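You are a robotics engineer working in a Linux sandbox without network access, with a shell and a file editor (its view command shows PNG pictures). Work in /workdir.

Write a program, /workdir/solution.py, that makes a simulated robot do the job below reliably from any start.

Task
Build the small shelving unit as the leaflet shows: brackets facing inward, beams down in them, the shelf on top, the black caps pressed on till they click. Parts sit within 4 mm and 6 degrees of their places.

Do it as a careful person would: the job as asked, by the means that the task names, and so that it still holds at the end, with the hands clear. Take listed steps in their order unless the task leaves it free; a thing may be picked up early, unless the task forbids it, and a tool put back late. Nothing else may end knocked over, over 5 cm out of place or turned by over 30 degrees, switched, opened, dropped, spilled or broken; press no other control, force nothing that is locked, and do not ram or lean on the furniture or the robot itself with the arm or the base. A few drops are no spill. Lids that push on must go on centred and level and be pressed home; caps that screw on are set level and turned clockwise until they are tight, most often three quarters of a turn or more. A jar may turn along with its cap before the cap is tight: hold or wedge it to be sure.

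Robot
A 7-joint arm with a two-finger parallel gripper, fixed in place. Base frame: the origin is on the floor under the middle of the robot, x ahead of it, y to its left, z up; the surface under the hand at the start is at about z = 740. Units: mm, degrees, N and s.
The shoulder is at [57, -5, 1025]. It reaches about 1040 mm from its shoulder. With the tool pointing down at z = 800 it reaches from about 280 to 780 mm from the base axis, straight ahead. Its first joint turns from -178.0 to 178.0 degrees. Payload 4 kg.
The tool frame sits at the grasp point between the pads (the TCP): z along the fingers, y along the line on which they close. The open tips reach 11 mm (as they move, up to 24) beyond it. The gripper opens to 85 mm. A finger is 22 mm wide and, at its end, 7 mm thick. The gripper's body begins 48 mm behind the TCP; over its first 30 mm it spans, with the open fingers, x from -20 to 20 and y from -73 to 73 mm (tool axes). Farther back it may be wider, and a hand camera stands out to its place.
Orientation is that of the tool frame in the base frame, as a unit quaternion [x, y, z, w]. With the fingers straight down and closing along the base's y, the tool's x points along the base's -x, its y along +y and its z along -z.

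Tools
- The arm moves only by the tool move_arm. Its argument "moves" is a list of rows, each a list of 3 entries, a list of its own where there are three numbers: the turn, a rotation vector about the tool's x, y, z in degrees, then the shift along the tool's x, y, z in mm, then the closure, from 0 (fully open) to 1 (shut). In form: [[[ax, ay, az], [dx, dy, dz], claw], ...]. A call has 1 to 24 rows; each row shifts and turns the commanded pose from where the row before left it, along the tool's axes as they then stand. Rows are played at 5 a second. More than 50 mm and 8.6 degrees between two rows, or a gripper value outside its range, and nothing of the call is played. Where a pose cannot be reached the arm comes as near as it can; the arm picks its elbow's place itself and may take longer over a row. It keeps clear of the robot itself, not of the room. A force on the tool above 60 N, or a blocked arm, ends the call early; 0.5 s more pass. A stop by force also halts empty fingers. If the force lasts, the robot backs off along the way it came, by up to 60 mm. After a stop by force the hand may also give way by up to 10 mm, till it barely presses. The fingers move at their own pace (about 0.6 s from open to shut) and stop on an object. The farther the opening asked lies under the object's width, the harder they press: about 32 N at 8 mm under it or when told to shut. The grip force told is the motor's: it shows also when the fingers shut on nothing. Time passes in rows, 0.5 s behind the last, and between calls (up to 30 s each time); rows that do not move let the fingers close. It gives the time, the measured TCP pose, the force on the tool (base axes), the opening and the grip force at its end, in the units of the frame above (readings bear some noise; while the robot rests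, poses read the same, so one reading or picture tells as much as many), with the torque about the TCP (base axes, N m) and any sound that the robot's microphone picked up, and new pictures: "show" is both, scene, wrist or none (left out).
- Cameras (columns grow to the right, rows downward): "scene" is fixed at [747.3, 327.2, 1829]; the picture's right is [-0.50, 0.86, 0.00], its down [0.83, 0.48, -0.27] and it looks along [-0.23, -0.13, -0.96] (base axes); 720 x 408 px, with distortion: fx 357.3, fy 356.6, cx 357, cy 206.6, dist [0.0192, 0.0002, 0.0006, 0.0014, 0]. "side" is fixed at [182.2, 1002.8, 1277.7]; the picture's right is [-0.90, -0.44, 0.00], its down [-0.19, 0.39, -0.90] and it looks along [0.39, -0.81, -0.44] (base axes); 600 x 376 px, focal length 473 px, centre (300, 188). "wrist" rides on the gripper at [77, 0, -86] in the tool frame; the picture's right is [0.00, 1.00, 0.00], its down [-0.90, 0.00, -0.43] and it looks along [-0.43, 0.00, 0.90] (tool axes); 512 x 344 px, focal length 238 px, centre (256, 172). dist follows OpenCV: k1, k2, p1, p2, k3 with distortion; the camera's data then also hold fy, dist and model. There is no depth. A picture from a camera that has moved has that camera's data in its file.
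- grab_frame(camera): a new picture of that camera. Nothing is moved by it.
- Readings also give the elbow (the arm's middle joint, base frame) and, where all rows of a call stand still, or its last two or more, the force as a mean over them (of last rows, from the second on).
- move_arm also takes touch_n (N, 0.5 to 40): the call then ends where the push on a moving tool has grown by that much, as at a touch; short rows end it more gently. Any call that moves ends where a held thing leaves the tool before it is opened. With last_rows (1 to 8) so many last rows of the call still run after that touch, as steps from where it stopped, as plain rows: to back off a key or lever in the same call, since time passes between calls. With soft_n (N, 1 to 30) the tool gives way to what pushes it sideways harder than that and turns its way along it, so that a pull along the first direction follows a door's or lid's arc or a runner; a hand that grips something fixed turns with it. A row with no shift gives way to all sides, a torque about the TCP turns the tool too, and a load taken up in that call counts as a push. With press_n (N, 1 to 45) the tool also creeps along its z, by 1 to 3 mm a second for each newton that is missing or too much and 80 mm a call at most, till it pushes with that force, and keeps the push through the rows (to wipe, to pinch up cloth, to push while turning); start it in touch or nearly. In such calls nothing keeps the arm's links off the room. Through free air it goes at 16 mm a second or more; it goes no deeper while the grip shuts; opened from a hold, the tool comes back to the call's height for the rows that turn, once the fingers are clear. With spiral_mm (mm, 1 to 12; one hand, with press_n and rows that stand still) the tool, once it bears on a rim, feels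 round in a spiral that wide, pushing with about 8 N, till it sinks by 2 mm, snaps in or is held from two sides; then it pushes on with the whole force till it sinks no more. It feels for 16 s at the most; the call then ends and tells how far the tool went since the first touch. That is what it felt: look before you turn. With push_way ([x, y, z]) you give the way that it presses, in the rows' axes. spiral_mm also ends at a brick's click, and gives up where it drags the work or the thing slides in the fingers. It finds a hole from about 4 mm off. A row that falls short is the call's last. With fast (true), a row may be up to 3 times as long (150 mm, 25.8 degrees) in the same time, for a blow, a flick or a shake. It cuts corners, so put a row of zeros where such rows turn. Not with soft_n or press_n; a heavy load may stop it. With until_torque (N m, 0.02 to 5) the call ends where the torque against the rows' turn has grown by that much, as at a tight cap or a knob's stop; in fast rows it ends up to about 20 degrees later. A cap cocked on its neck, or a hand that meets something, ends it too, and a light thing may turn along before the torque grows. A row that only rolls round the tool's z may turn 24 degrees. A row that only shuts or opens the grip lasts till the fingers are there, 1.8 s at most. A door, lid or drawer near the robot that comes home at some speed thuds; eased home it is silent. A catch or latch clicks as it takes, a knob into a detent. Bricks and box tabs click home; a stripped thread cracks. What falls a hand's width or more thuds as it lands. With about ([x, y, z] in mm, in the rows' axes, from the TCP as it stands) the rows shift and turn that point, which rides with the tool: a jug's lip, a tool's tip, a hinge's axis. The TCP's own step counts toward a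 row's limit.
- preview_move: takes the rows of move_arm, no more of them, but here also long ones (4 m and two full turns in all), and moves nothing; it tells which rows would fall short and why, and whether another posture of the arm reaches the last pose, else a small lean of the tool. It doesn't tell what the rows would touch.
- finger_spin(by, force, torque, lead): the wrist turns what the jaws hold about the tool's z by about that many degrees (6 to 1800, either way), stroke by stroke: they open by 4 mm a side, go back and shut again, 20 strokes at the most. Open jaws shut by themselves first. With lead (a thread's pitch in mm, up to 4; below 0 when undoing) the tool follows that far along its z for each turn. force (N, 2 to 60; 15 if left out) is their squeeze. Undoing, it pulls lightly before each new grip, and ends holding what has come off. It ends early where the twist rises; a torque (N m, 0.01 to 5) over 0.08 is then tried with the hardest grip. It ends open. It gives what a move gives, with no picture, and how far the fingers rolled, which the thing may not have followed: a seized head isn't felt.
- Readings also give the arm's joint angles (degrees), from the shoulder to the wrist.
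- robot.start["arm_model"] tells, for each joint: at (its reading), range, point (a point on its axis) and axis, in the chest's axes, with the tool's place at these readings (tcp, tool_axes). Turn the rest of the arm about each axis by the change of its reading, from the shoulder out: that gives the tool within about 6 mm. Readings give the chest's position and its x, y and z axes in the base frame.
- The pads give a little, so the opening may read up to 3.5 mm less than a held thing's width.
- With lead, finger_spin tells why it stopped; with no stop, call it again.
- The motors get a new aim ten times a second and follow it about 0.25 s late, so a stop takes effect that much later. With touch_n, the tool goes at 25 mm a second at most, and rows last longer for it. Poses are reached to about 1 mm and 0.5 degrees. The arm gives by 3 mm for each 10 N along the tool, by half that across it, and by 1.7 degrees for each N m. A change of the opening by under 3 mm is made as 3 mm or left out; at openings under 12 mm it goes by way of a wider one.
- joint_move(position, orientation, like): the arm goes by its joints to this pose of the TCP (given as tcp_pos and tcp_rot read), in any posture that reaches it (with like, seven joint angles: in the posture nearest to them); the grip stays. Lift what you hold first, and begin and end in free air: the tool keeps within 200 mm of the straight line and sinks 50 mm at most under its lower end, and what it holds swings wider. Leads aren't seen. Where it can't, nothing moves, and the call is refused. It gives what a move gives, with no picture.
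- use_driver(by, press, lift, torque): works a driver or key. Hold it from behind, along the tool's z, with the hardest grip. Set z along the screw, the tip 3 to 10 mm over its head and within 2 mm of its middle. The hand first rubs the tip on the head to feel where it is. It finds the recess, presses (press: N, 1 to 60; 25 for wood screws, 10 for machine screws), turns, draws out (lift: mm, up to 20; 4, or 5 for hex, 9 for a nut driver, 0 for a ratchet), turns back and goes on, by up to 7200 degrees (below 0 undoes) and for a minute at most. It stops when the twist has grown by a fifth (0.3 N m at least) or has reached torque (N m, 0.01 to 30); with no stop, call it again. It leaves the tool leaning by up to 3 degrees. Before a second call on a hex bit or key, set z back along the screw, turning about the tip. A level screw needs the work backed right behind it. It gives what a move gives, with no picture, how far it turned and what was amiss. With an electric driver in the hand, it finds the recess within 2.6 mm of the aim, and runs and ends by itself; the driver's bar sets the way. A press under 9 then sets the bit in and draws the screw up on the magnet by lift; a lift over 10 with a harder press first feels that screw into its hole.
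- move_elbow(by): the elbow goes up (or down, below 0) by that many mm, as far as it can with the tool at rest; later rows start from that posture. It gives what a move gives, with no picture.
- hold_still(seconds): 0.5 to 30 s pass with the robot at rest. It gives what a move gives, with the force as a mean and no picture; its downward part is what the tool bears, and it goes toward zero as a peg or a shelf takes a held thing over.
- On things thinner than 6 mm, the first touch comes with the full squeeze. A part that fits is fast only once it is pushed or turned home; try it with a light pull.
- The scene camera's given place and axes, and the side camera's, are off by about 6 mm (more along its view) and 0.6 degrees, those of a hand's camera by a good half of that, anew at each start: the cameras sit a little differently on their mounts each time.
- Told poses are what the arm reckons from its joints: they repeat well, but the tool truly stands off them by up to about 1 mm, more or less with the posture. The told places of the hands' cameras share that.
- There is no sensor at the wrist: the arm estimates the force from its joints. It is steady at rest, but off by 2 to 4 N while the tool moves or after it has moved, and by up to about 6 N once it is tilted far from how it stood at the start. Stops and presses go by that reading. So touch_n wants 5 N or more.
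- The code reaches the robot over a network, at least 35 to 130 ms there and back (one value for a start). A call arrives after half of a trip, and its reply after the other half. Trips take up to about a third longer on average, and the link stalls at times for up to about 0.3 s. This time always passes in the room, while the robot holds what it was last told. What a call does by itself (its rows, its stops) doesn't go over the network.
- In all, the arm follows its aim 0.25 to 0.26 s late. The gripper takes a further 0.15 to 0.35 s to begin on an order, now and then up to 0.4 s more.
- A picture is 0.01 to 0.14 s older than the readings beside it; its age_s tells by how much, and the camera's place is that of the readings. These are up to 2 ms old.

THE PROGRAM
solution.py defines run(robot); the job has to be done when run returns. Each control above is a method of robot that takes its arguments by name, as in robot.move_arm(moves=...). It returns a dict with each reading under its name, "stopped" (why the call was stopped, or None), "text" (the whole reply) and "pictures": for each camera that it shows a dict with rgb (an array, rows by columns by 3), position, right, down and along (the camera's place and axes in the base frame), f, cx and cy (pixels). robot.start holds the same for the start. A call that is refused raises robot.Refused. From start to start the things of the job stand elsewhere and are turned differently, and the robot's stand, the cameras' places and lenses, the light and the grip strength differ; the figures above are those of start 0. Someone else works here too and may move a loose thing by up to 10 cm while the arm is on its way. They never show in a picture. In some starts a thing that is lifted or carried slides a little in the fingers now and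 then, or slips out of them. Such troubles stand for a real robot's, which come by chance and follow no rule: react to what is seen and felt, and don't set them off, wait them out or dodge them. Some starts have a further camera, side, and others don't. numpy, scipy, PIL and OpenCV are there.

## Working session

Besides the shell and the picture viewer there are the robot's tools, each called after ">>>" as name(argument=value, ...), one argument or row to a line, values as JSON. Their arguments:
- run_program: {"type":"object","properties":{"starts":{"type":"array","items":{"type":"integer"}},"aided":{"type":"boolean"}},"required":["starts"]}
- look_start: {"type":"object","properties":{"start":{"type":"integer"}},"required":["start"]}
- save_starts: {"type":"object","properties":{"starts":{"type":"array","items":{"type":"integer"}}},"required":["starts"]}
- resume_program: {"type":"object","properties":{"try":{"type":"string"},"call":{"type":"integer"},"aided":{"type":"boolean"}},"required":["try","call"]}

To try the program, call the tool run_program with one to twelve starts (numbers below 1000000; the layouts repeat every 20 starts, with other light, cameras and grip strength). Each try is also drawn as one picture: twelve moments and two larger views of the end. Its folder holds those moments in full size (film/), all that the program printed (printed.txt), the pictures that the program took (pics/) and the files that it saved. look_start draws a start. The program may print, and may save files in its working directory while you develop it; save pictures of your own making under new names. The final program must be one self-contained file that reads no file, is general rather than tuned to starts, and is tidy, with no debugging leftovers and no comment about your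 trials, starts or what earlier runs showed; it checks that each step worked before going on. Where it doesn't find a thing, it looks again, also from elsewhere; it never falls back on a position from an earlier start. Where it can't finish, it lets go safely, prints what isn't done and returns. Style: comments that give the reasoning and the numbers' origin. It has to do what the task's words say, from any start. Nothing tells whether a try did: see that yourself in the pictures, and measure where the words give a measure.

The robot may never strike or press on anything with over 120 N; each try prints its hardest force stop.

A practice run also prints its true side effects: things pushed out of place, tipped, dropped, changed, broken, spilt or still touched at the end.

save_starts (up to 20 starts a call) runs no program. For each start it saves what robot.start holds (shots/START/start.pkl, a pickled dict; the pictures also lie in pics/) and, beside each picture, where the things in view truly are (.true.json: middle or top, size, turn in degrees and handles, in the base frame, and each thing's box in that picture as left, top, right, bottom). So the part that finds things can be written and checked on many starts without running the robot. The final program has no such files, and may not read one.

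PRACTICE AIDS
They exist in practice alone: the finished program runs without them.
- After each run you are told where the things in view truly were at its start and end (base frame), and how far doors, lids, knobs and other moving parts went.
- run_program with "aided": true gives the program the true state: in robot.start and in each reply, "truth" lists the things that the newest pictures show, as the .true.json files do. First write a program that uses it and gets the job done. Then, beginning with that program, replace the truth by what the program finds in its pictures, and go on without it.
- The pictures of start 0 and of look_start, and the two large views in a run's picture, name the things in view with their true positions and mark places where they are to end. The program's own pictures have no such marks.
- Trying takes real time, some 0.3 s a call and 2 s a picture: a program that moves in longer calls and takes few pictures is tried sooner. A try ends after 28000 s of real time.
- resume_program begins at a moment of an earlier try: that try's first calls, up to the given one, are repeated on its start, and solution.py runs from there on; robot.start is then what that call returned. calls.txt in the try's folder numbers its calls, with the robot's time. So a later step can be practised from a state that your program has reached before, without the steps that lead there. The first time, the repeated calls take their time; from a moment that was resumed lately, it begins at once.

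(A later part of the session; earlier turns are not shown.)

>>> run_program(
  starts=[23,29,30,32],
  aided=true,
)

```text
start 23: the program ran to its end; ended at 890 s after 487 calls; force stops 0; side effects: none; picture: runs/015_start23/film.png
truly, at the start (base frame, mm): shelving post middle [614.0, -136.0, 829.0], turned -90.0 degrees; shelving post middle [614.0, -192.0, 829.0], turned -90.0 degrees; shelving post middle [614.0, -248.0, 829.0], turned -90.0 degrees; shelving post middle [614.0, -304.0, 829.0], turned -90.0 degrees; long beam middle [538.0, -215.0, 760.0], turned -90.0 degrees; long beam middle [491.0, -215.0, 760.0], turned -90.0 degrees; short beam middle [406.0, -228.0, 760.0], turned -169.0 degrees; short beam middle [358.0, -9.0, 746.0], turned 91.0 degrees; steel shelf middle [563.0, 330.0, 776.0], turned -90.0 degrees; post cap middle [574.0, 489.0, 748.0], turned -51.0 degrees; post cap middle [460.0, 412.0, 757.0], turned 71.0 degrees; post cap middle [404.0, 223.0, 757.0], turned 95.0 degrees; post cap middle [641.0, 169.0, 757.0], turned 70.0 degrees; shelving base middle [513.0, 60.0, 766.0], turned -90.0 degrees; shelving kit board middle [513.0, 60.0, 751.0], turned -90.0 degrees
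truly, at the end (base frame, mm): shelving post middle [569.0, 165.0, 837.0], turned 180.0 degrees; shelving post middle [457.0, 164.0, 837.0], turned -90.0 degrees; shelving post middle [570.0, -45.0, 837.0], turned 90.0 degrees; shelving post middle [457.0, -44.0, 837.0], turned 0.0 degrees; long beam middle [451.0, 60.0, 872.0], turned 90.0 degrees; long beam middle [575.0, 61.0, 872.0], turned -90.0 degrees; short beam middle [513.0, 170.0, 872.0], turned -180.0 degrees; short beam middle [390.0, -392.0, 751.0], turned 0.0 degrees; steel shelf middle [563.0, 330.0, 776.0], turned -90.0 degrees; post cap middle [574.0, 489.0, 748.0], turned -51.0 degrees; post cap middle [460.0, 412.0, 757.0], turned 71.0 degrees; post cap middle [404.0, 223.0, 757.0], turned 95.0 degrees; post cap middle [398.0, 329.0, 757.0], turned -180.0 degrees
truly, parts that move: gift box right side turns from 90 (shut) to 0 (open) degrees: 0 at the start, 0 to 0 on the way, 0 at the end; gift box lid turns from 90 (shut) to 0 (open) degrees: 0 at the start, 0 to 0 on the way, 0 at the end; gift box right lid wing turns from 90 (shut) to 0 (open) degrees: 0 at the start, 0 to 0 on the way, 0 at the end; gift box lid flap turns from 90 (shut) to 0 (open) degrees: 0 at the start, 0 to 0 on the way, 0 at the end; gift box right back ear turns from 90 (shut) to 0 (open) degrees: 0 at the start, 0 to 0 on the way, 0 at the end
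Trying anew: the fingers did not get hold of the short beam.
Trying anew: the fingers did not get hold of the short beam.
Trying anew: stopped in row 3: the held thing left the tool.
Trying anew: the fingers did not get hold of the short beam.
Trying anew: the arm fell short.
Trying anew: no free way.
Trying anew: no free way.
Trying anew: no free way.
Trying anew: no free way.
Trying anew: no free way.
Trying anew: no free way.
Trying anew: no free way.
Trying anew: no free way.
Trying anew: no free way.
Trying anew: no free way.
Stopped: no free way.
Not done: 1 x short beam, 1 x shelf, 4 x cap

start 29: the program ran to its end; ended at 1381 s after 708 calls; force stops 0; side effects: none; picture: runs/015_start29/film.png
truly, at the start (base frame, mm): shelving post middle [564.0, -85.0, 829.0], turned -90.0 degrees; shelving post middle [564.0, -141.0, 829.0], turned -90.0 degrees; shelving post middle [564.0, -197.0, 829.0], turned -90.0 degrees; shelving post middle [564.0, -253.0, 829.0], turned -90.0 degrees; long beam middle [488.0, -165.0, 760.0], turned -90.0 degrees; long beam middle [309.0, -85.0, 746.0], turned 91.0 degrees; short beam middle [588.0, 3.0, 760.0], turned -105.0 degrees; short beam middle [326.0, -252.0, 760.0], turned 127.0 degrees; steel shelf middle [513.0, 380.0, 776.0], turned -90.0 degrees; post cap middle [476.0, 545.0, 748.0], turned 4.0 degrees; post cap middle [346.0, 356.0, 757.0], turned 135.0 degrees; post cap middle [387.0, 300.0, 757.0], turned 13.0 degrees; post cap middle [578.0, 239.0, 757.0], turned -96.0 degrees; shelving base middle [463.0, 110.0, 766.0], turned -90.0 degrees; shelving kit board middle [463.0, 110.0, 751.0], turned -90.0 degrees
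truly, at the end (base frame, mm): shelving post middle [520.0, 215.0, 837.0], turned -180.0 degrees; shelving post middle [407.0, 215.0, 837.0], turned -90.0 degrees; shelving post middle [519.0, 6.0, 837.0], turned 90.0 degrees; shelving post middle [407.0, 6.0, 837.0], turned 0.0 degrees; long beam middle [525.0, 109.0, 872.0], turned 90.0 degrees; long beam middle [440.0, -320.0, 746.0], turned 180.0 degrees; short beam middle [588.0, 3.0, 760.0], turned -105.0 degrees; short beam middle [327.0, -249.0, 760.0], turned 139.0 degrees; steel shelf middle [513.0, 380.0, 776.0], turned -90.0 degrees; post cap middle [476.0, 545.0, 748.0], turned 4.0 degrees; post cap middle [346.0, 356.0, 757.0], turned 135.0 degrees; post cap middle [387.0, 300.0, 757.0], turned 13.0 degrees; post cap middle [578.0, 239.0, 757.0], turned -96.0 degrees
Trying anew: the fingers did not get hold of the long beam.
Trying anew: the fingers did not get hold of the long beam.
Trying anew: the fingers did not get hold of the long beam.
Trying anew: the fingers did not get hold of the long beam.
Trying anew: the fingers did not get hold of the long beam.
Trying anew: the fingers did not get hold of the long beam.
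Trying anew: the fingers did not get hold of the long beam.
Trying anew: the fingers did not get hold of the long beam.
Trying anew: the fingers did not get hold of the long beam.
Trying anew: the fingers did not get hold of the long beam.
Trying anew: stopped in row 6: the held thing left the tool.
Trying anew: the fingers did not get hold of the long beam.
Trying anew: the fingers did not get hold of the long beam.
Trying anew: the fingers did not get hold of the long beam.
Trying anew: the fingers did not get hold of the long beam.
Not done: 1 x long beam, 2 x short beam, 1 x shelf, 4 x cap

start 30: the program ran to its end; ended at 1150 s after 607 calls; force stops 0; side effects: none; picture: runs/015_start30/film.png
truly, at the start (base frame, mm): shelving post middle [664.0, -135.0, 829.0], turned -90.0 degrees; shelving post middle [664.0, -191.0, 829.0], turned -90.0 degrees; shelving post middle [664.0, -247.0, 829.0], turned -90.0 degrees; shelving post middle [664.0, -303.0, 829.0], turned -90.0 degrees; long beam middle [627.0, -269.0, 760.0], turned -91.0 degrees; long beam middle [714.0, -328.0, 746.0], turned -90.0 degrees; short beam middle [428.0, -129.0, 760.0], turned -170.0 degrees; short beam middle [417.0, -77.0, 759.0], turned 178.0 degrees; steel shelf middle [613.0, 330.0, 776.0], turned -90.0 degrees; post cap middle [571.0, 472.0, 753.0], turned -162.0 degrees; post cap middle [452.0, 397.0, 757.0], turned -72.0 degrees; post cap middle [387.0, 160.0, 748.0], turned 97.0 degrees; post cap middle [495.0, 255.0, 757.0], turned -43.0 degrees; shelving base middle [563.0, 60.0, 766.0], turned -90.0 degrees; shelving kit board middle [563.0, 60.0, 751.0], turned -90.0 degrees
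truly, at the end (base frame, mm): shelving post middle [620.0, 165.0, 837.0], turned -180.0 degrees; shelving post middle [507.0, 165.0, 837.0], turned -90.0 degrees; shelving post middle [619.0, -44.0, 837.0], turned 90.0 degrees; shelving post middle [507.0, -45.0, 837.0], turned 0.0 degrees; long beam middle [625.0, 60.0, 872.0], turned 90.0 degrees; long beam middle [713.0, -343.0, 750.0], turned -92.0 degrees; short beam middle [428.0, -129.0, 760.0], turned -170.0 degrees; short beam middle [417.0, -77.0, 759.0], turned 178.0 degrees; steel shelf middle [613.0, 330.0, 776.0], turned -90.0 degrees; post cap middle [571.0, 473.0, 753.0], turned -162.0 degrees; post cap middle [452.0, 397.0, 757.0], turned -72.0 degrees; post cap middle [387.0, 160.0, 748.0], turned 97.0 degrees; post cap middle [495.0, 255.0, 757.0], turned -43.0 degrees
Trying anew: the long beam does not go in.
Trying anew: no grip on the long beam can be reached.
Trying anew: no grip on the long beam can be reached.
Trying anew: stopped in row 3: the held thing left the tool.
Trying anew: no grip on the long beam can be reached.
Trying anew: no grip on the long beam can be reached.
Trying anew: no grip on the long beam can be reached.
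Trying anew: no grip on the long beam can be reached.
Trying anew: no grip on the long beam can be reached.
Trying anew: no grip on the long beam can be reached.
Trying anew: no grip on the long beam can be reached.
Trying anew: no grip on the long beam can be reached.
Trying anew: no grip on the long beam can be reached.
Trying anew: no grip on the long beam can be reached.
Trying anew: no grip on the long beam can be reached.
Not done: 1 x long beam, 2 x short beam, 1 x shelf, 4 x cap

start 32: the program ran to its end; ended at 2054 s after 1103 calls; force stops 0; side effects: none; picture: runs/015_start32/film.png
truly, at the start (base frame, mm): shelving post middle [714.0, -135.0, 829.0], turned -90.0 degrees; shelving post middle [714.0, -191.0, 829.0], turned -90.0 degrees; shelving post middle [714.0, -247.0, 829.0], turned -90.0 degrees; shelving post middle [714.0, -303.0, 829.0], turned -90.0 degrees; long beam middle [638.0, -215.0, 760.0], turned -90.0 degrees; long beam middle [591.0, -215.0, 760.0], turned -90.0 degrees; short beam middle [545.0, -215.0, 760.0], turned -90.0 degrees; short beam middle [461.0, -241.0, 758.0], turned -122.0 degrees; steel shelf middle [591.0, 313.0, 773.0], turned 0.0 degrees; post cap middle [606.0, 475.0, 753.0], turned 64.0 degrees; post cap middle [508.0, 419.0, 757.0], turned -49.0 degrees; post cap middle [491.0, 43.0, 757.0], turned -113.0 degrees; post cap middle [500.0, 159.0, 757.0], turned 124.0 degrees
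truly, at the end (base frame, mm): shelving post middle [669.0, 164.0, 837.0], turned -180.0 degrees; shelving post middle [556.0, 164.0, 837.0], turned -90.0 degrees; shelving post middle [557.0, -44.0, 837.0], turned 0.0 degrees; shelving post middle [669.0, -44.0, 837.0], turned 91.0 degrees; long beam middle [551.0, 60.0, 872.0], turned 90.0 degrees; long beam middle [675.0, 60.0, 872.0], turned -90.0 degrees; short beam middle [613.0, 170.0, 872.0], turned 0.0 degrees; short beam middle [613.0, -50.0, 872.0], turned -180.0 degrees; steel shelf middle [613.0, 60.0, 896.0], turned 90.0 degrees; post cap middle [675.0, -49.0, 917.0], turned 0.0 degrees; post cap middle [551.0, 170.0, 917.0], turned 1.0 degrees; post cap middle [491.0, 43.0, 757.0], turned -113.0 degrees; post cap middle [675.0, 170.0, 917.0], turned 90.0 degrees; shelving base middle [613.0, 60.0, 766.0], turned -90.0 degrees; shelving kit board middle [613.0, 60.0, 751.0], turned -90.0 degrees
Trying anew: no free way.
Trying anew: no free way.
Trying anew: the long beam does not go in.
Trying anew: the short beam does not go in.
Trying anew: no free way.
Trying anew: stopped in row 13: the held thing left the tool.
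Trying anew: stopped in row 4: the held thing left the tool.
Trying anew: no free way.
Trying anew: no free way.
Trying anew: no free way.
Trying anew: no free way.
Trying anew: no free way.
Trying anew: no free way.
Trying anew: no free way.
Trying anew: no free way.
Not done: 1 x cap
```

```bash
cd /workdir; cat > dev/lg.sh <<'E'
#!/bin/bash
# lg.sh run from to : compact log between times
awk -v a=$2 -v b=$3 '$1+0>=a && $1+0<=b' runs/$1*/log.txt | grep -v "check (\|let go\|! step\|free hand$\|audit$\|as much as was" | sed -E 's/ +/ /g; s/\[ /[/g; s/ \]/]/g; s/-0\. /0 /g; s/([0-9])\.([] ])/\1\2/g; s/ #[0-9]+ / /; s/ F \[[^]]*\]//' | cut -c1-${4:-170}
E
chmod +x dev/lg.sh; awk '/== short/{c++} c>1{print $1; exit}' runs/015_start23/log.txt; dev/lg.sh 015_start23 480 900 | awk '/== short/{c++} c>0' | head -60
```

```text
537.8
 488.0 v72 == short beam 
 495.5 v74 inspect short beam 0.73 [-155.1 -67.9 -3] x[-0.02 1 -0] z[1 0.02 -0] | err [0.1 -0.3 0.6] tilt 90 yaw 91.0
 495.5 v74 plan None lean 0>0 c8.2 open+22/22 grip [0 26.8 0] [-115 -450 -3] x[-1 0 0] z[0 1 0]
 500.2 v75 confirm [-0.1 0 0.1 0 0 -0] last view [96 123] | err [0.3 -0.4 0.6] tilt 90 yaw 91.0
 537.8 v79 == short beam 
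 545.1 v81 inspect short beam 0.77 [-108.1 -287.4 11] x[0.98 0.18 -0] z[0 0 1] | err [-0.2 -0.6 0.5] tilt 0 yaw -169.0
 545.1 v81 plan ('short beam', 0) lean 0>0 c1.2 open+22/22 grip [0 0 20] 
 548.8 v82 confirm [0 0 0 0 0 0] last view [97 111] | err [-0.2 -0.7 0.5] tilt 0 yaw -169.0
 554.8 v83 held 0.90 moved [-0.4 -0.1 -0.2 0 -0.2 -0] w 11.9 | err [-0.3 -0.5 0.2] tilt 0 yaw -169.0
 558.0 v84 held 0.92 moved [-0.1 0 0 0 0 -0] w 11.9 | err [0.3 -0.4 0] tilt 0 yaw -169.0
 576.1 v85 held 0.86 moved [0 0 0 0 0 0] w 11.9 | err [-0.3 -0.2 0.3] tilt 0 yaw 180.0
 576.1 v85 seat [0 0.74] [0.1 -0.1 0 -0.1] part [-0.1 -0.1 75.7]
 584.7 v86 held 0.88 moved [0.1 0 0 0 0 -0] w 11.9 | err [0 -0.8 0.1] tilt 0 yaw -180.0
 584.7 v86 height 0.1
 589.3 v87 == short beam 
 598.3 v89 inspect short beam 0.85 [-151.3 -67.4 -3] x[0 1 -0] z[1 0 -0] | err [0 0.2 0.6] tilt 90 yaw 90.0
 598.3 v89 plan None lean 0>0 c8.1 open+22/22 grip [0 26.8 0] [-115 -450 -3] x[-1 0 0] z[0 1 0]
 616.8 v90 confirm [-0.1 0 -0.1 0 0.1 -0] last view [106 122] | err [-0.1 0 0.6] tilt 90 yaw 90.0
 658.6 v94 == short beam 
 665.9 v96 inspect short beam 0.75 [-160.4 -68.2 -3] x[0 1 -0] z[1 0 -0] | err [-0.1 -0.7 0.6] tilt 90 yaw 90.0
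 665.9 v96 plan None lean 0>0 c7.5 open+22/22 grip [0 26.8 0] [-115 -450 -3] x[-1 0 0] z[0 1 0]
 671.4 v97 confirm [0.1 0 0 0 0 -0] last view [106 122] | err [-0.1 -0.6 0.6] tilt 90 yaw 90.0
 674.6 v97 robot: stopped in row 3: the held thing left the tool None w 0.0
 706.6 v101 == short beam 
 716.5 v103 inspect short beam 0.75 [-151.4 -68 -3] x[0 1 -0] z[1 0 -0] | err [-0.2 -0.5 0.6] tilt 90 yaw 90.0
 716.5 v103 plan None lean 0>0 c9.1 open+22/22 grip [-14 26.8 0] [-115 -450 -3] x[-1 0 0] z[0 1 0]
 720.6 v104 confirm [-0.1 0 0.1 0 0.1 -0] last view [97 124] | err [-0.1 -0.6 0.6] tilt 90 yaw 90.0
 758.5 v108 == short beam 
 770.3 v110 inspect short beam 0.83 [-168.9 -68.1 -3] x[0 1 -0] z[1 0 -0] | err [-0.6 -0.6 0.6] tilt 90 yaw 90.0
 770.3 v110 plan None lean 59>29 c7.4 open+14/22 grip [-14.7 16.6 0] [-115 -450 43.5] x[0 0 -1] z[1 0 -0]
 791.4 v111 confirm [-0.1 0 0.2 0 0.1 -0] last view [105 118] | err [-0.4 -0.7 0.6] tilt 90 yaw 90.0
 797.4 v112 held 0.92 moved [0.2 -0.1 0.1 0 0.1 0] w 22.0 | err [0.6 -1.3 1] tilt 90 yaw 90.0
 800.6 v113 held 0.93 moved [0 0 0 0 0 -0] w 22.0 | err [1 -0.4 0.3] tilt 90 yaw 90.0
 809.4 v114 held 0.90 moved [0 0 0 0 0 -0] w 22.0 | err [0.3 0 -0.2] tilt 90 yaw 19.0
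 832.9 v116 inspect short beam 0.67 [-113.7 -451.9 43.5] x[0 0 -1] z[1 -0.04 -0] | err [-0.2 -0.2 1] tilt 90 yaw -75.0
 832.9 v116 plan None lean 29>60 c5.8 open+22/22 grip [-20.8 0 -12] [-115 -450 2] x[1 0 -0] z[0 0 -1]
 849.5 v117 confirm [0 0 -0.1 -0.2 0 -0] last view [26 40] | err [-0.4 -0.2 1] tilt 90 yaw -75.0
 855.5 v118 held 0.16/0.54* moved [2 0 -2.4 0 1 -0] w 11.9 | err [1.7 -0.9 4.1] tilt 90 yaw -121.0
 859.1 v119 held 0.28/0.78* moved [-15.2 0 13.7 0 -3.6 0] w 11.9 | err [-6 -1.4 -17] tilt 90 yaw -114.0
 866.8 v120 held 0.37/0.76* moved [4.9 0 -4 0 3.4 -0] w 11.9 | err [9.6 -0.5 1] tilt 3 yaw 0.0
 869.0 v121 held 0.69 moved [0 0 0 0 0 0] w 11.9 | err [10.1 0.3 1.3] tilt 1 yaw 0.0
 886.4 v123 inspect short beam 0.70 [-124.7 -450.7 2] x[1 0.01 -0] z[0 0 1] | err [-0.3 -0.1 0.5] tilt 0 yaw 0.0
 886.4 v123 plan ('short beam', 1) lean 0>0 c1.3 open+22/22 grip [0 0 16] 
 889.5 v123 ! free_hand no free way
 889.5 v123 ! free_hand no free way
 889.5 v123 ! free_hand no free way
 889.5 v123 ! free_hand no free way
 889.5 v123 ! free_hand no free way
 889.5 v123 ! free_hand no free way
 889.5 v123 ! free_hand no free way
 889.5 v123 ! free_hand no free way
 889.5 v123 ! free_hand no free way
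 889.5 v123 ! free_hand no free way
 889.5 v123 ! free_hand no free way
 889.5 v123 end cpu 82
```

```bash
cd /workdir; dev/lg.sh 015_start29 330 760 | awk '/== long/{c++} c>1' | head -36
```

```text
 425.5 v55 == long beam 
 432.1 v57 inspect long beam 0.71 [24.8 -275.2 11] x[0 1 -0] z[0 0 1] | err [0.7 -0.4 0.4] tilt 0 yaw -90.0
 432.1 v57 plan ('long beam', 0) lean 0>0 c2.4 open+22/22 grip [0 0 16] 
 437.5 v58 confirm [0.1 0 0 0 0 -0] last view [108 150] | err [0.7 -0.3 0.4] tilt 0 yaw -90.0
 443.7 v59 held 0.86 moved [0 -0.3 -0.2 0 0.1 -0.1] w 11.9 | err [1 -1.9 0.3] tilt 0 yaw -90.0
 447.0 v60 held 0.80 moved [0 -0.1 0 0 0 -0] w 11.9 | err [0.7 -1.4 0.7] tilt 0 yaw -90.0
 454.9 v61 held 0.86 moved [0 0.1 0 0 0 -0] w 11.9 | err [1.2 0.9 0.3] tilt 0 yaw 90.0
 454.9 v61 seat [0.8 0.17] [0 -0.2 0 -0.1] part [0.1 -1.2 74.9]
 456.9 v62 held 0.92 moved [0 0 0 0 0 0] w 11.9 | err [0.5 1.1 0.3] tilt 0 yaw 90.0
 456.9 v62 seat [0.6 0.21] [0 0.1 0 -0.1] part [0.3 0.1 75.9]
 465.8 v63 held 0.82/0.87 moved [0 -0.1 2 0 0 -0] w 11.9 | err [1 0.6 -1.1] tilt 0 yaw 90.0
 465.8 v63 height -1.7
 470.6 v64 == long beam 
 479.6 v66 inspect long beam 0.76 [-151 -195.9 -3] x[0 -1 0] z[-1 0 0] | err [0.8 -1.2 0.4] tilt 90 yaw 90.0
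 479.6 v66 plan None lean 0>0 c9.9 open+22/22 grip [21 26.8 0] [-23 -480 -3] x[1 0 -0] z[0 -1 0]
 488.4 v67 confirm [-0.2 0 0 0 0 0] last view [118 156] | err [0.8 -1 0.4] tilt 90 yaw 90.0
 529.9 v71 == long beam 
 539.2 v73 inspect long beam 0.75 [-157.5 -195.9 -3] x[0.06 -1 0] z[-1 -0.06 -0] | err [0.3 -1.2 0.4] tilt 90 yaw 93.0
 539.2 v73 plan None lean 0>0 c12.9 open+14/22 grip [65 26.8 0] [-23 -480 -3] x[1 0 -0] z[0 -1 0]
 544.6 v74 confirm [0.1 0 0 0 0 0] last view [102 122] | err [0.3 -1.2 0.4] tilt 90 yaw 93.0
 585.4 v78 == long beam 
 594.5 v80 inspect long beam 0.64 [-154.3 -195 -3] x[-0.03 -1 0] z[-1 0.03 -0] | err [0.5 -0.3 0.4] tilt 90 yaw 88.0
 594.5 v80 plan None lean 0>0 c13.6 open+14/22 grip [42 26.8 0] [-23 -480 -3] x[1 0 -0] z[0 -1 0]
 599.9 v81 confirm [0 0 0.2 0 0.1 0] last view [114 139] | err [0.3 -0.3 0.4] tilt 90 yaw 88.0
 641.1 v85 == long beam 
 650.2 v87 inspect long beam 0.76 [-151.2 -195.1 -3] x[0 -1 0] z[-1 0 0] | err [0.7 -1.4 0.4] tilt 90 yaw 90.0
 650.2 v87 plan None lean 0>0 c11.9 open+22/22 grip [21 26.8 0] [-23 -480 -3] x[1 0 -0] z[0 -1 0]
 655.5 v88 confirm [-0.3 0 -0.1 0 0 0] last view [118 156] | err [0.7 -1 0.5] tilt 90 yaw 90.0
 698.7 v92 == long beam 
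 707.9 v94 inspect long beam 0.74 [-151.4 -194.9 -3] x[0 -1 0] z[-1 0 -0] | err [0.5 -1.2 0.4] tilt 90 yaw 90.0
 707.9 v94 plan None lean 0>0 c12.6 open+22/22 grip [21 26.8 0] [-23 -480 -3] x[1 0 -0] z[0 -1 0]
 716.0 v95 confirm [0.1 0 0 0 0 0] last view [93 145] | err [0.5 -1.3 0.4] tilt 90 yaw 90.0
```

```bash
cd /workdir; wc -l src/*; cat src/10_geometry* src/20_arm*
```

```text
  266 src/10_geometry.py
  218 src/20_arm.py
  298 src/30_sight.py
  152 src/40_pilot.py
  156 src/50_search.py
  241 src/60_plan.py
  219 src/70_lookout.py
  239 src/80_work.py
 1789 total
"""Builds the small shelving unit: posts, long beams, short beams, shelf, caps (the leaflet's order).

Every part is modelled as a few boxes.  Its pose is found by fitting the model's edges to pictures of
the wrist camera, which is first calibrated on the unit's base.  A planner picks a grip that is free of
collisions and within reach both where the part lies and where it belongs; if there is none, the part
is turned over in steps and set down in between.  Parts go in under force guard and are checked by eye
afterwards.  Whatever has moved, slid or fallen is looked for anew.

Units are mm, degrees and N.  A pose is a 4 x 4 matrix in the robot's base frame.
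"""
import collections
import contextlib
import functools
import itertools
import math

import cv2
import numpy as np
from scipy import ndimage
from scipy.spatial.transform import Rotation

X, Y, Z = np.eye(3)


class Trouble(Exception):
    """A step did not work out; the caller looks again and tries anew."""


# ---------------------------------------------------------------- poses

def pose(place=(0, 0, 0), axes=np.eye(3)):
    result = np.eye(4)
    result[:3, :3], result[:3, 3] = axes, place
    return result


def spin(vector):
    """Rotation matrix of a rotation vector in degrees."""
    return cv2.Rodrigues(np.radians(np.asarray(vector, float)))[0]


def spin_vector(axes):
    return Rotation.from_matrix(axes).as_rotvec(degrees=True)


def turned(vector, place=(0, 0, 0)):
    return pose(place, spin(vector))


def inverse(frame):
    return pose(-frame[:3, :3].T @ frame[:3, 3], frame[:3, :3].T)


def apply(frame, points):
    """Points given in a frame (or in each of a stack of frames), in the frame's parent."""
    points = np.asarray(points, float)
    shift = frame[..., :3, 3] if points.ndim == 1 else frame[..., None, :3, 3]
    return points @ np.swapaxes(frame[..., :3, :3], -1, -2) + shift


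def shifted(frame, by):
    return pose(by) @ frame


def twist(step):
    """The small motion [shift, rotation vector] as a pose."""
    return turned(step[3:], step[:3])


def difference(start, end):
    """The motion from one pose to another as [shift, rotation vector], in the first one's axes."""
    step = inverse(start) @ end
    return np.r_[step[:3, 3], spin_vector(step[:3, :3])]


def apart(first, second):
    """Distance and angle between two poses."""
    step = difference(first, second)
    return np.linalg.norm(step[:3]), np.linalg.norm(step[3:])


def unit(vectors):
    return vectors / np.maximum(np.linalg.norm(vectors, axis=-1, keepdims=True), 1e-9)


def lean(direction):
    """Angle between a unit vector and straight up."""
    return np.degrees(np.arccos(np.clip(direction[..., 2], -1, 1)))


def heading(direction):
    return math.degrees(math.atan2(direction[1], direction[0]))


def wrapped(angle):
    return (angle + 180) % 360 - 180


def tool_axes(yaw, tilt=0):
    """Fingers down with the camera's side toward yaw; a tilt above 0 leans the fingertips to that side."""
    return spin(yaw * Z) @ np.diag([1., -1, -1]) @ spin(tilt * Y)


# ---------------------------------------------------------------- the kit

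def block(x, y, half_x, half_y, bottom, top):
    return [[x - half_x, y - half_y, bottom], [x + half_x, y + half_y, top]]


def tube(x, y, outer, inner, bottom, top):
    """The four walls of a square tube."""
    middle, half = (outer + inner) / 2, (outer - inner) / 2
    return [wall for side in (-middle, middle) for wall in (block(x + side, y, half, outer, bottom, top),
                                                            block(x, y + side, outer, half, bottom, top))]


def corners(box):
    return np.array(list(itertools.product(*np.transpose(box))))


class Shape:
    """A union of boxes, with points every `spacing` mm along its convex edges.
    The edges are chamfered by `bevel` mm, those of thin boxes by a fifth of their thickness."""

    def __init__(self, boxes, spacing, bevel=1.2):
        self.boxes = np.array(boxes, float)
        self.corners = np.concatenate([corners(box) for box in self.boxes])
        samples, bevels = [], []
        for box, (i, j, k) in itertools.product(self.boxes, [(0, 1, 2), (1, 2, 0), (2, 0, 1)]):
            count = int((box[1, i] - box[0, i]) / spacing)
            for side_j, side_k, n in itertools.product((0, 1), (0, 1), range(count)):
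                point = np.zeros(3)
                point[[i, j, k]] = np.interp(n + .5, [0, count], box[:, i]), box[side_j, j], box[side_k, k]
                samples.append([point, np.eye(3)[i], np.eye(3)[j] * (2 * side_j - 1), np.eye(3)[k] * (2 * side_k - 1)])
                bevels.append(min(bevel, min(box[1] - box[0]) / 5))
        samples = np.array(samples)
        # Where boxes join there is no edge: around a true one, three of the four quarters are empty.
        convex = np.ones(len(samples), bool)
        for a, b in ((.1, .1), (.1, -.1), (-.1, .1)):
            probes = (samples[:, 0] + a * samples[:, 2] + b * samples[:, 3])[:, None]
            convex &= ~((probes > self.boxes[:, 0]) & (probes < self.boxes[:, 1])).all(2).any(1)
        self.points, self.tangents, self.normals = samples[convex, 0], samples[convex, 1], samples[convex, 2:]
        self.bevels = np.array(bevels)[convex]

    def skin(self):
        """Points for testing contact: those on the edges, and a grid of 10 mm over the boxes."""
        grids = [itertools.product(*(np.linspace(low, high, 2 + int((high - low) / 10)) for low, high in box.T))
                 for box in self.boxes]
        return np.r_[self.points, list(itertools.chain(*grids))]


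class Solids:
    """The boxes of several things, placed in the room."""

    def __init__(self, things):
        rows = [(thing.pose[:3, :3], apply(thing.pose, box.mean(0)), (box[1] - box[0]) / 2, thing)
                for thing in things for box in thing.shape.boxes]
        self.axes, self.middles, self.halves = (np.array([row[n] for row in rows]) for n in range(3))
        self.owners = [row[3] for row in rows]

    def _near(self, low, high):
        reach = np.einsum('nij,nj->ni', np.abs(self.axes), self.halves)
        return np.flatnonzero(((self.middles + reach > low) & (self.middles - reach < high)).all(1))

    def clearance(self, centres, radii, enough=30.):
        """Least gap between the boxes and a set of balls (or each of a stack of sets), up to `enough`."""
        gaps = np.full(centres.shape[:-1], enough)
        flat = centres.reshape(-1, 3)
        spread = np.max(radii) + enough
        for n in self._near(flat.min(0) - spread, flat.max(0) + spread):
            outside = np.abs((centres - self.middles[n]) @ self.axes[n]) - self.halves[n]
            beyond = np.maximum(outside, 0)
            distance = np.sqrt(np.einsum('...i,...i', beyond, beyond))
            gaps = np.minimum(gaps, np.where(distance > 0, distance, -1.) - radii)
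        return gaps.min(-1)

    def contacts(self, points, within):
        """The points that are in a box or within that far of one: (their numbers, ways out, depths)."""
        found = [(np.zeros(0, int), np.zeros((0, 3)), np.zeros(0))]
        for n in self._near(points.min(0) - within, points.max(0) + within):
            local = (points - self.middles[n]) @ self.axes[n]
            outside = np.abs(local) - self.halves[n]
            near = np.flatnonzero(np.sort(outside)[:, 1:].clip(0) @ [1e3, 1] < within)
            axis = outside[near].argmax(1)
            found.append((near, self.axes[n].T[axis] * np.sign(local[near, axis])[:, None], -outside[near, axis]))
        return [np.concatenate(column) for column in zip(*found)]

    def entry(self, n, origin, rays, shrink=0.):
        """Multiples of the rays at which they enter box n; infinite where they miss it."""
        start, local = (origin - self.middles[n]) @ self.axes[n], rays @ self.axes[n]
        local = np.where(np.abs(local) < 1e-9, 1e-9, local)
        half = np.sign(local) * (self.halves[n] - shrink)
        first, last = ((-half - start) / local).max(-1), ((half - start) / local).min(-1)
        return np.where((first < last) & (first > 0), first, np.inf)

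    def fall(self, points):
        """How far these points can sink together before one of them lands on a box."""
        near = self._near(points.min(0) - 1000 * Z, points.max(0))
        return min([np.inf] + [self.entry(n, points, -Z).min() for n in near])

    def hide(self, eye, points):
        """Which of the points lie behind a box.  The boxes shrink a little, so as not to hide their own edges."""
        hidden = np.zeros(len(points), bool)
        if len(points):
            for n in self._near(np.minimum(points.min(0), eye), np.maximum(points.max(0), eye)):
                hidden |= self.entry(n, eye, points - eye, shrink=.4) < 1
        return hidden


class Thing:
    """Something in the room.  Its tint is the colour class by which it is told from its surroundings."""

    def __init__(self, name, shape, at, tint=None):
        self.name, self.shape, self.pose, self.tint = name, shape, at, tint

    def at(self, other_pose):
        return Thing(self.name, self.shape, other_pose, self.tint)


# The kit's dimensions, as measured in close-ups.  The base and the board have their origin in the middle
# of the face where they meet, x pointing away from the robot and y to its left.
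TABLE_HEIGHT = 740.
BOARD_THICKNESS, PLATE_THICKNESS, SOCKET_TOP = 9., 8., 34.
SOCKET_X, SOCKET_Y = 62., 110.
POST_LENGTH, POST_WIDTH = 160., 18.
BRACKET_FLOOR = 104.  # over the post's foot
BEAM_WIDTH, BEAM_HEIGHT = 12., 22.
CAP_WIDTH, CAP_HEIGHT = 25., 16.
CORNERS = [(1, 1), (-1, 1), (1, -1), (-1, -1)]
HOLDERS = [(95., -190. - 56 * n) for n in range(4)]

SOCKET = Shape(tube(0, 0, 13.3, 10.3, PLATE_THICKNESS, SOCKET_TOP), 2, .7)
BASE = Shape([block(0, 0, 78, 126, 0, PLATE_THICKNESS)]
             + [wall + [x * SOCKET_X, y * SOCKET_Y, 0] for x, y in CORNERS for wall in SOCKET.boxes], 3, .7)
BOARD = Shape([block(0, 0, 140, 400, -BOARD_THICKNESS, 0)], 8, .7)
# What is fixed on the board, all of it black: post holders, rails for the shelf, clips for the beams.
FIXTURES = Shape([wall for x, y in HOLDERS for wall in tube(x, y, 13.6, 9.6, 0, 14)]
                 + [block(50, 270 + side * 60, 55, 6, 0, 14) for side in (-1, 1)]
                 + [block(x + side * 9.4, -275 + end * reach, 2.1, 7, 0, 6)
                    for x, reach in ((25, 60.3), (-21.6, 60.3), (-68, 31.5), (-114.4, 31.5))
                    for side in (-1, 1) for end in (-1, 1)], 4)
# The table ends 85 mm before the board and 180 mm to its left.
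TABLE = Shape([block(170, -35, 395, 615, -40, -BOARD_THICKNESS)], 200)
# Room that the hand stays out of: the wall to the right, and the leaflet, which stands behind the
# board's left half and leans back by a little over half its height.
KEEP_OUT = Shape([block(0, -740, 900, 100, -100, 900)]
                 + [block(457 + .55 * z, 290, 300, 280, z - 10, z + 20) for z in range(0, 270, 30)], 200)

# A post has its origin in its middle, z up, and its brackets (a floor and two cheeks) toward x and y.
_BRACKET = [[[9, -9, 20], [20, 9, 24]], [[9, 7.2, 24], [20, 9, 40]], [[9, -9, 24], [20, -7.2, 40]]]
POST = Shape([block(0, 0, 9, 9, -80, 80)] + _BRACKET + [np.array(box)[:, [1, 0, 2]] for box in _BRACKET], 2.5)
# Beams lie along their x and stand on a narrow face.
LONG_BEAM = Shape([block(0, 0, 100.5, 6, -11, 11)], 2.5, 1.5)
SHORT_BEAM = Shape([block(0, 0, 52.5, 6, -11, 11)], 2, 1.5)
# The shelf's origin is in the middle of its plate's underside; it has a fin on top and two lips below.
SHELF = Shape([block(0, 0, 71, 100, 0, 3), block(0, 0, 49.5, 3, 3, 31)]
              + [block(side * 70, 0, 1, 100, -5, 0) for side in (-1, 1)], 4)
# A cap is open toward its -z.
CAP = Shape([block(0, 0, 12.5, 12.5, -8, 8)], 1.5, 1.4)
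PARTS = {part.name: part for part in (
    Thing('post', POST, np.eye(4), 'grey'), Thing('long beam', LONG_BEAM, np.eye(4), 'orange'),
    Thing('short beam', SHORT_BEAM, np.eye(4), 'blue'), Thing('shelf', SHELF, np.eye(4), 'steel'),
    Thing('cap', CAP, np.eye(4), 'black'))}


# ---------------------------------------------------------------- the hand's shape

FULL_OPENING = 85.
CAMERA_PLACE = np.array([77., 0, -86])


def tip_reach(width):
    """How far the fingertips stand beyond the TCP: they swing on 57 mm links, from 11 mm (open) to 24."""
    return 24 - 53 * (1 - math.sqrt(1 - ((width / 2 - 5) / 57) ** 2))


def hand_balls(width):
    """Balls that fill the hand at this opening, in the tool frame: (centres, radii)."""
    tip, inner = tip_reach(width), width / 2
    finger = [(x, inner + 3.5, tip - back, 3.5) for x in (-7.5, -2.5, 2.5, 7.5) for back in (3.5, 9, 16, 24, 33)]
    finger += [(x, inner + y, tip - .3, .3) for x in (-10.7, 10.7) for y in (.3, 6.7)]
    finger += [(0, inner + 8, tip - back, 6) for back in (22, 32)]
    finger += [(x, inner + y, tip - 49, 12) for x in (-7, 7) for y in (13, 23)]
    finger += [(x, (inner + 84) / 2, (tip - 127) / 2, 13) for x in (-4, 4)]
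    finger += [(0, 22, -72, 23), (0, 47, -74, 21)]
    body = [(0, 0, -72, 24), (0, 0, -100, 40), (0, 0, -130, 42)] + [(0, 0, z, 50) for z in range(-170, -340, -40)]
    cameras = [(82, 0, -97, 30), (50, 0, -115, 22), (55, -20, -175, 32), (55, 20, -175, 32)]
    balls = np.array(finger + [(x, -y, z, r) for x, y, z, r in finger] + body + cameras, float)
    return balls[:, :3], balls[:, 3]


def hand_hulls(width):
    """Point sets in the tool frame whose outlines cover the hand in the wrist camera's picture."""
    tip, inner = tip_reach(width), width / 2
    pad = corners([[-11, inner, tip - 38], [11, inner + 7.5, tip]])
    rib = corners([[-8, inner + 4, tip - 40], [8, inner + 15, tip - 12]])
    knuckle = corners([[-20, inner + 1, tip - 56], [20, inner + 18, tip - 36]])
    joint = corners([[-15, inner + 12, tip - 58], [15, inner + 34, tip - 41]])
    finger = [pad, rib, np.r_[rib[:2] * [-1, 1, 1], rib[6:], joint],
              np.r_[knuckle, corners([[-20, 6, -80], [20, 20, -70]])],
              np.r_[joint, corners([[-15, 40, -85], [15, 70, -58]])]]
    return finger + [hull * [1, -1, 1] for hull in finger] + [corners([[-20, -40, -80], [20, 40, -47]])]


# ---------------------------------------------------------------- the arm

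class Kinematics:
    """The arm as a ball shoulder, an elbow and a ball wrist.  That is true to about 2 degrees a joint,
    which is enough to tell beforehand whether a pose or a path is within reach."""

    AXES = (Z, Y, -Z, Y, -Z, Y, -Z)
    # The elbow stays clear of stretched, where forces read badly; the upper arm hardly leans back, as
    # the scene camera's pole stands behind the robot.
    OWN_LIMITS = {1: (-30, 126), 3: (8, 145)}

    def __init__(self, start):
        model = start['arm_model']
        points = np.array(model['point']) + start['chest position']
        tcp = np.array(model['tcp']) + start['chest position']
        self.shoulder = np.r_[points[0, :2], points[1, 2]]
        self.upper, self.fore, self.hand = np.linalg.norm(np.diff([*points[1::2], tcp], axis=0), axis=1)
        self.limits = np.array([self.OWN_LIMITS.get(n, limits) for n, limits in enumerate(model['range'])], float)

    def forward(self, joints):
        """The tool's pose and the Jacobian (mm and radians) at these joint angles."""
        axes, place, lines = np.eye(3), self.shoulder, []
        for axis, angle, link in zip(self.AXES, joints, (0, self.upper, 0, self.fore, 0, self.hand, 0)):
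            lines.append((place, axes @ axis))
            axes = axes @ spin(axis * angle)
            place = place + axes[:, 2] * link
        points, directions = np.swapaxes(lines, 0, 1)
        return pose(place, axes * [-1, -1, 1]), np.c_[np.cross(directions, place - points), directions].T

    def wrist(self, tools):
        return tools[..., :3, 3] - self.hand * tools[..., :3, 2] - self.shoulder

    def postures(self, tools, swivel):
        """Joint angles for a stack of tool poses, with the elbow swung by `swivel` from its highest place."""
        wrist = self.wrist(tools)
        span = np.linalg.norm(wrist, axis=1, keepdims=True)
        along = wrist / span
        side = unit(np.cross(Z, along))
        out = math.cos(math.radians(swivel)) * np.cross(along, side) + math.sin(math.radians(swivel)) * side
        cosine = np.clip((span ** 2 + self.upper ** 2 - self.fore ** 2) / (2 * span * self.upper), -1, 1)
        upper = cosine * along + np.sqrt(1 - cosine ** 2) * out
        fore = unit(wrist - self.upper * upper)
        hinge = np.cross(out, along)
        shoulder_axis = unit(np.cross(Z, upper))
        shoulder_axis *= np.sign((shoulder_axis * side).sum(1, keepdims=True))
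        wrist_axis = unit(np.cross(fore, tools[:, :3, 2]))

        def angle(first, second, about):
            return np.degrees(np.arctan2((np.cross(first, second) * about).sum(-1), (first * second).sum(-1)))

        return np.stack([angle(Y, shoulder_axis, Z), angle(Z, upper, shoulder_axis),
                         angle(shoulder_axis, hinge, -upper), angle(upper, fore, hinge),
                         angle(hinge, wrist_axis, -fore), angle(fore, tools[:, :3, 2], wrist_axis),
                         angle(wrist_axis, -tools[:, :3, 1], -tools[:, :3, 2])], axis=1)

    def margin(self, joints):
        """Degrees left to the nearest limit.  The wrist must not straighten either: it would flip there."""
        left = np.minimum(joints - self.limits[:, 0], self.limits[:, 1] - joints).min(-1)
        return np.minimum(left, joints[..., 5] - 8)

    def ease(self, tools):
        """The margin at each of these poses with the elbow at its best, less a little for swinging it."""
        return np.max([self.margin(self.postures(tools, swivel)) - abs(swivel) / 12
                       for swivel in (0, -20, 20, -40, 40)], axis=0)

    def track(self, joints, path):
        """Follows a path with the least joint motion, as the robot does: (last joint angles, least margin)."""
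        joints, least = np.array(joints, float), np.inf
        for target in path:
            for _ in range(2):
                now, jacobian = self.forward(joints)
                error = np.r_[target[:3, 3] - now[:3, 3], np.radians(spin_vector(target[:3, :3] @ now[:3, :3].T))]
                joints += np.degrees(jacobian.T @ np.linalg.solve(jacobian @ jacobian.T + 1e-4 * np.eye(6), error))
            least = min(least, self.margin(joints))
            if least < 0:
                break
        return joints, least

    def within_reach(self, tool, nearest=275., farthest=712.):
        """The pose moved level toward or away from the shoulder, till the wrist is that far from it."""
        wrist = self.wrist(tool)
        span = np.clip(np.linalg.norm(wrist), nearest, farthest)
        level = math.sqrt(max(span ** 2 - wrist[2] ** 2, 1))
        return shifted(tool, np.r_[unit(wrist[:2]) * level - wrist[:2], 0])


def line(start, end, step=45., turn=8.):
    """Poses on the straight way from start (left out) to end, at most `step` mm and `turn` degrees apart."""
    motion = difference(start, end)
    count = max(1, math.ceil(np.linalg.norm(motion[:3]) / step), math.ceil(np.linalg.norm(motion[3:]) / turn))
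    return [start @ twist(motion * n / count) for n in range(1, count + 1)]


class Arm:
    """The robot's controls in terms of poses.  Rows are relative to the commanded pose, so that is kept as `aim`."""

    def __init__(self, robot):
        self.robot, self.reading = robot, robot.start
        self.aim, self.clicks = self.pose, 0
        self.closure = float(np.clip(1 - self.width / FULL_OPENING, 0, 1))

    @property
    def pose(self):
        return pose(self.reading['tcp_pos'], Rotation.from_quat(self.reading['tcp_rot']).as_matrix())

    @property
    def joints(self):
        return np.array(self.reading['joint angles'])

    @property
    def width(self):
        return self.reading['gripper_width']

    @property
    def force(self):
        return np.array(self.reading['wrist_force'])

    def _play(self, steps, **options):
        rows = [[step[3:].tolist(), step[:3].tolist(), self.closure] for step in steps]
        self.reading = self.robot.move_arm(moves=rows, **options)
        self.clicks += any(sound in str(self.reading.get('heard')) for sound in ('snap', 'click'))
        if self.reading['stopped']:
            self.aim = self.pose
        return self.reading['stopped']

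    def follow(self, path, touch=None, pressing=False):
        """Moves through the poses and tells whether a touch of that many N ended the move.
        Any other stop is trouble, and so is falling short, unless the tool is meant to press on something."""
        path = [step for start, end in zip([self.aim] + path, path) for step in line(start, end, 49, 8.4)]
        for first in range(0, len(path), 24):
            part = path[first:first + 24]
            steps = [difference(start, end) for start, end in zip([self.aim] + part, part)]
            part, self.aim = [self.aim] + part, part[-1]
            stopped = self._play(steps, **({'touch_n': touch} if touch else {}))
            if stopped and touch and 'as much as was asked' in stopped:
                # A touch leaves the commanded pose on the path, as far along as the tool got.
                passed = [at for start, end in zip(part, part[1:]) for at in line(start, end, .25, .25)]
                self.aim = min(passed, key=lambda at, now=self.pose: abs(at - now)[:3].sum(0) @ [20, 20, 20, 1])
                return True
            if stopped:
                raise Trouble(stopped.split(';')[0])
            distance, angle = apart(self.aim, self.pose)
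            if not (pressing or touch) and (distance > 6 or angle > 3):
                self.aim = self.pose
                raise Trouble('the arm fell short')
        return False

    def move(self, *goals, step=45., **options):
        return self.follow([at for start, end in zip((self.aim,) + goals, goals) for at in line(start, end, step)],
                           **options)

    def swing(self, goal, joints):
        """Goes to a pose by the joints, which sets the posture.  Tells whether the robot found a way there."""
        try:
            self.reading = self.robot.joint_move(position=goal[:3, 3].tolist(), like=joints.tolist(),
                                                 orientation=Rotation.from_matrix(goal[:3, :3]).as_quat().tolist())
        except self.robot.Refused:
            return False
        self.aim = goal
        if self.reading['stopped'] or apart(goal, self.pose)[0] > 6:
            self.aim = self.pose
            raise Trouble((self.reading['stopped'] or 'the arm fell short').split(';')[0])
        return True

    def rest(self, rows=2):
        stopped = self._play([np.zeros(6)] * rows)
        if stopped:
            raise Trouble(stopped.split(';')[0])

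    def set_opening(self, width):
        """Lets the fingers go to this opening during the next move."""
        self.closure = float(np.clip(1 - width / FULL_OPENING, 0, 1))

    def fingers(self, width):
        """Drives the fingers to this opening (0 is the hardest grip) and waits for them."""
        self.set_opening(width)
        self.rest(3)
```

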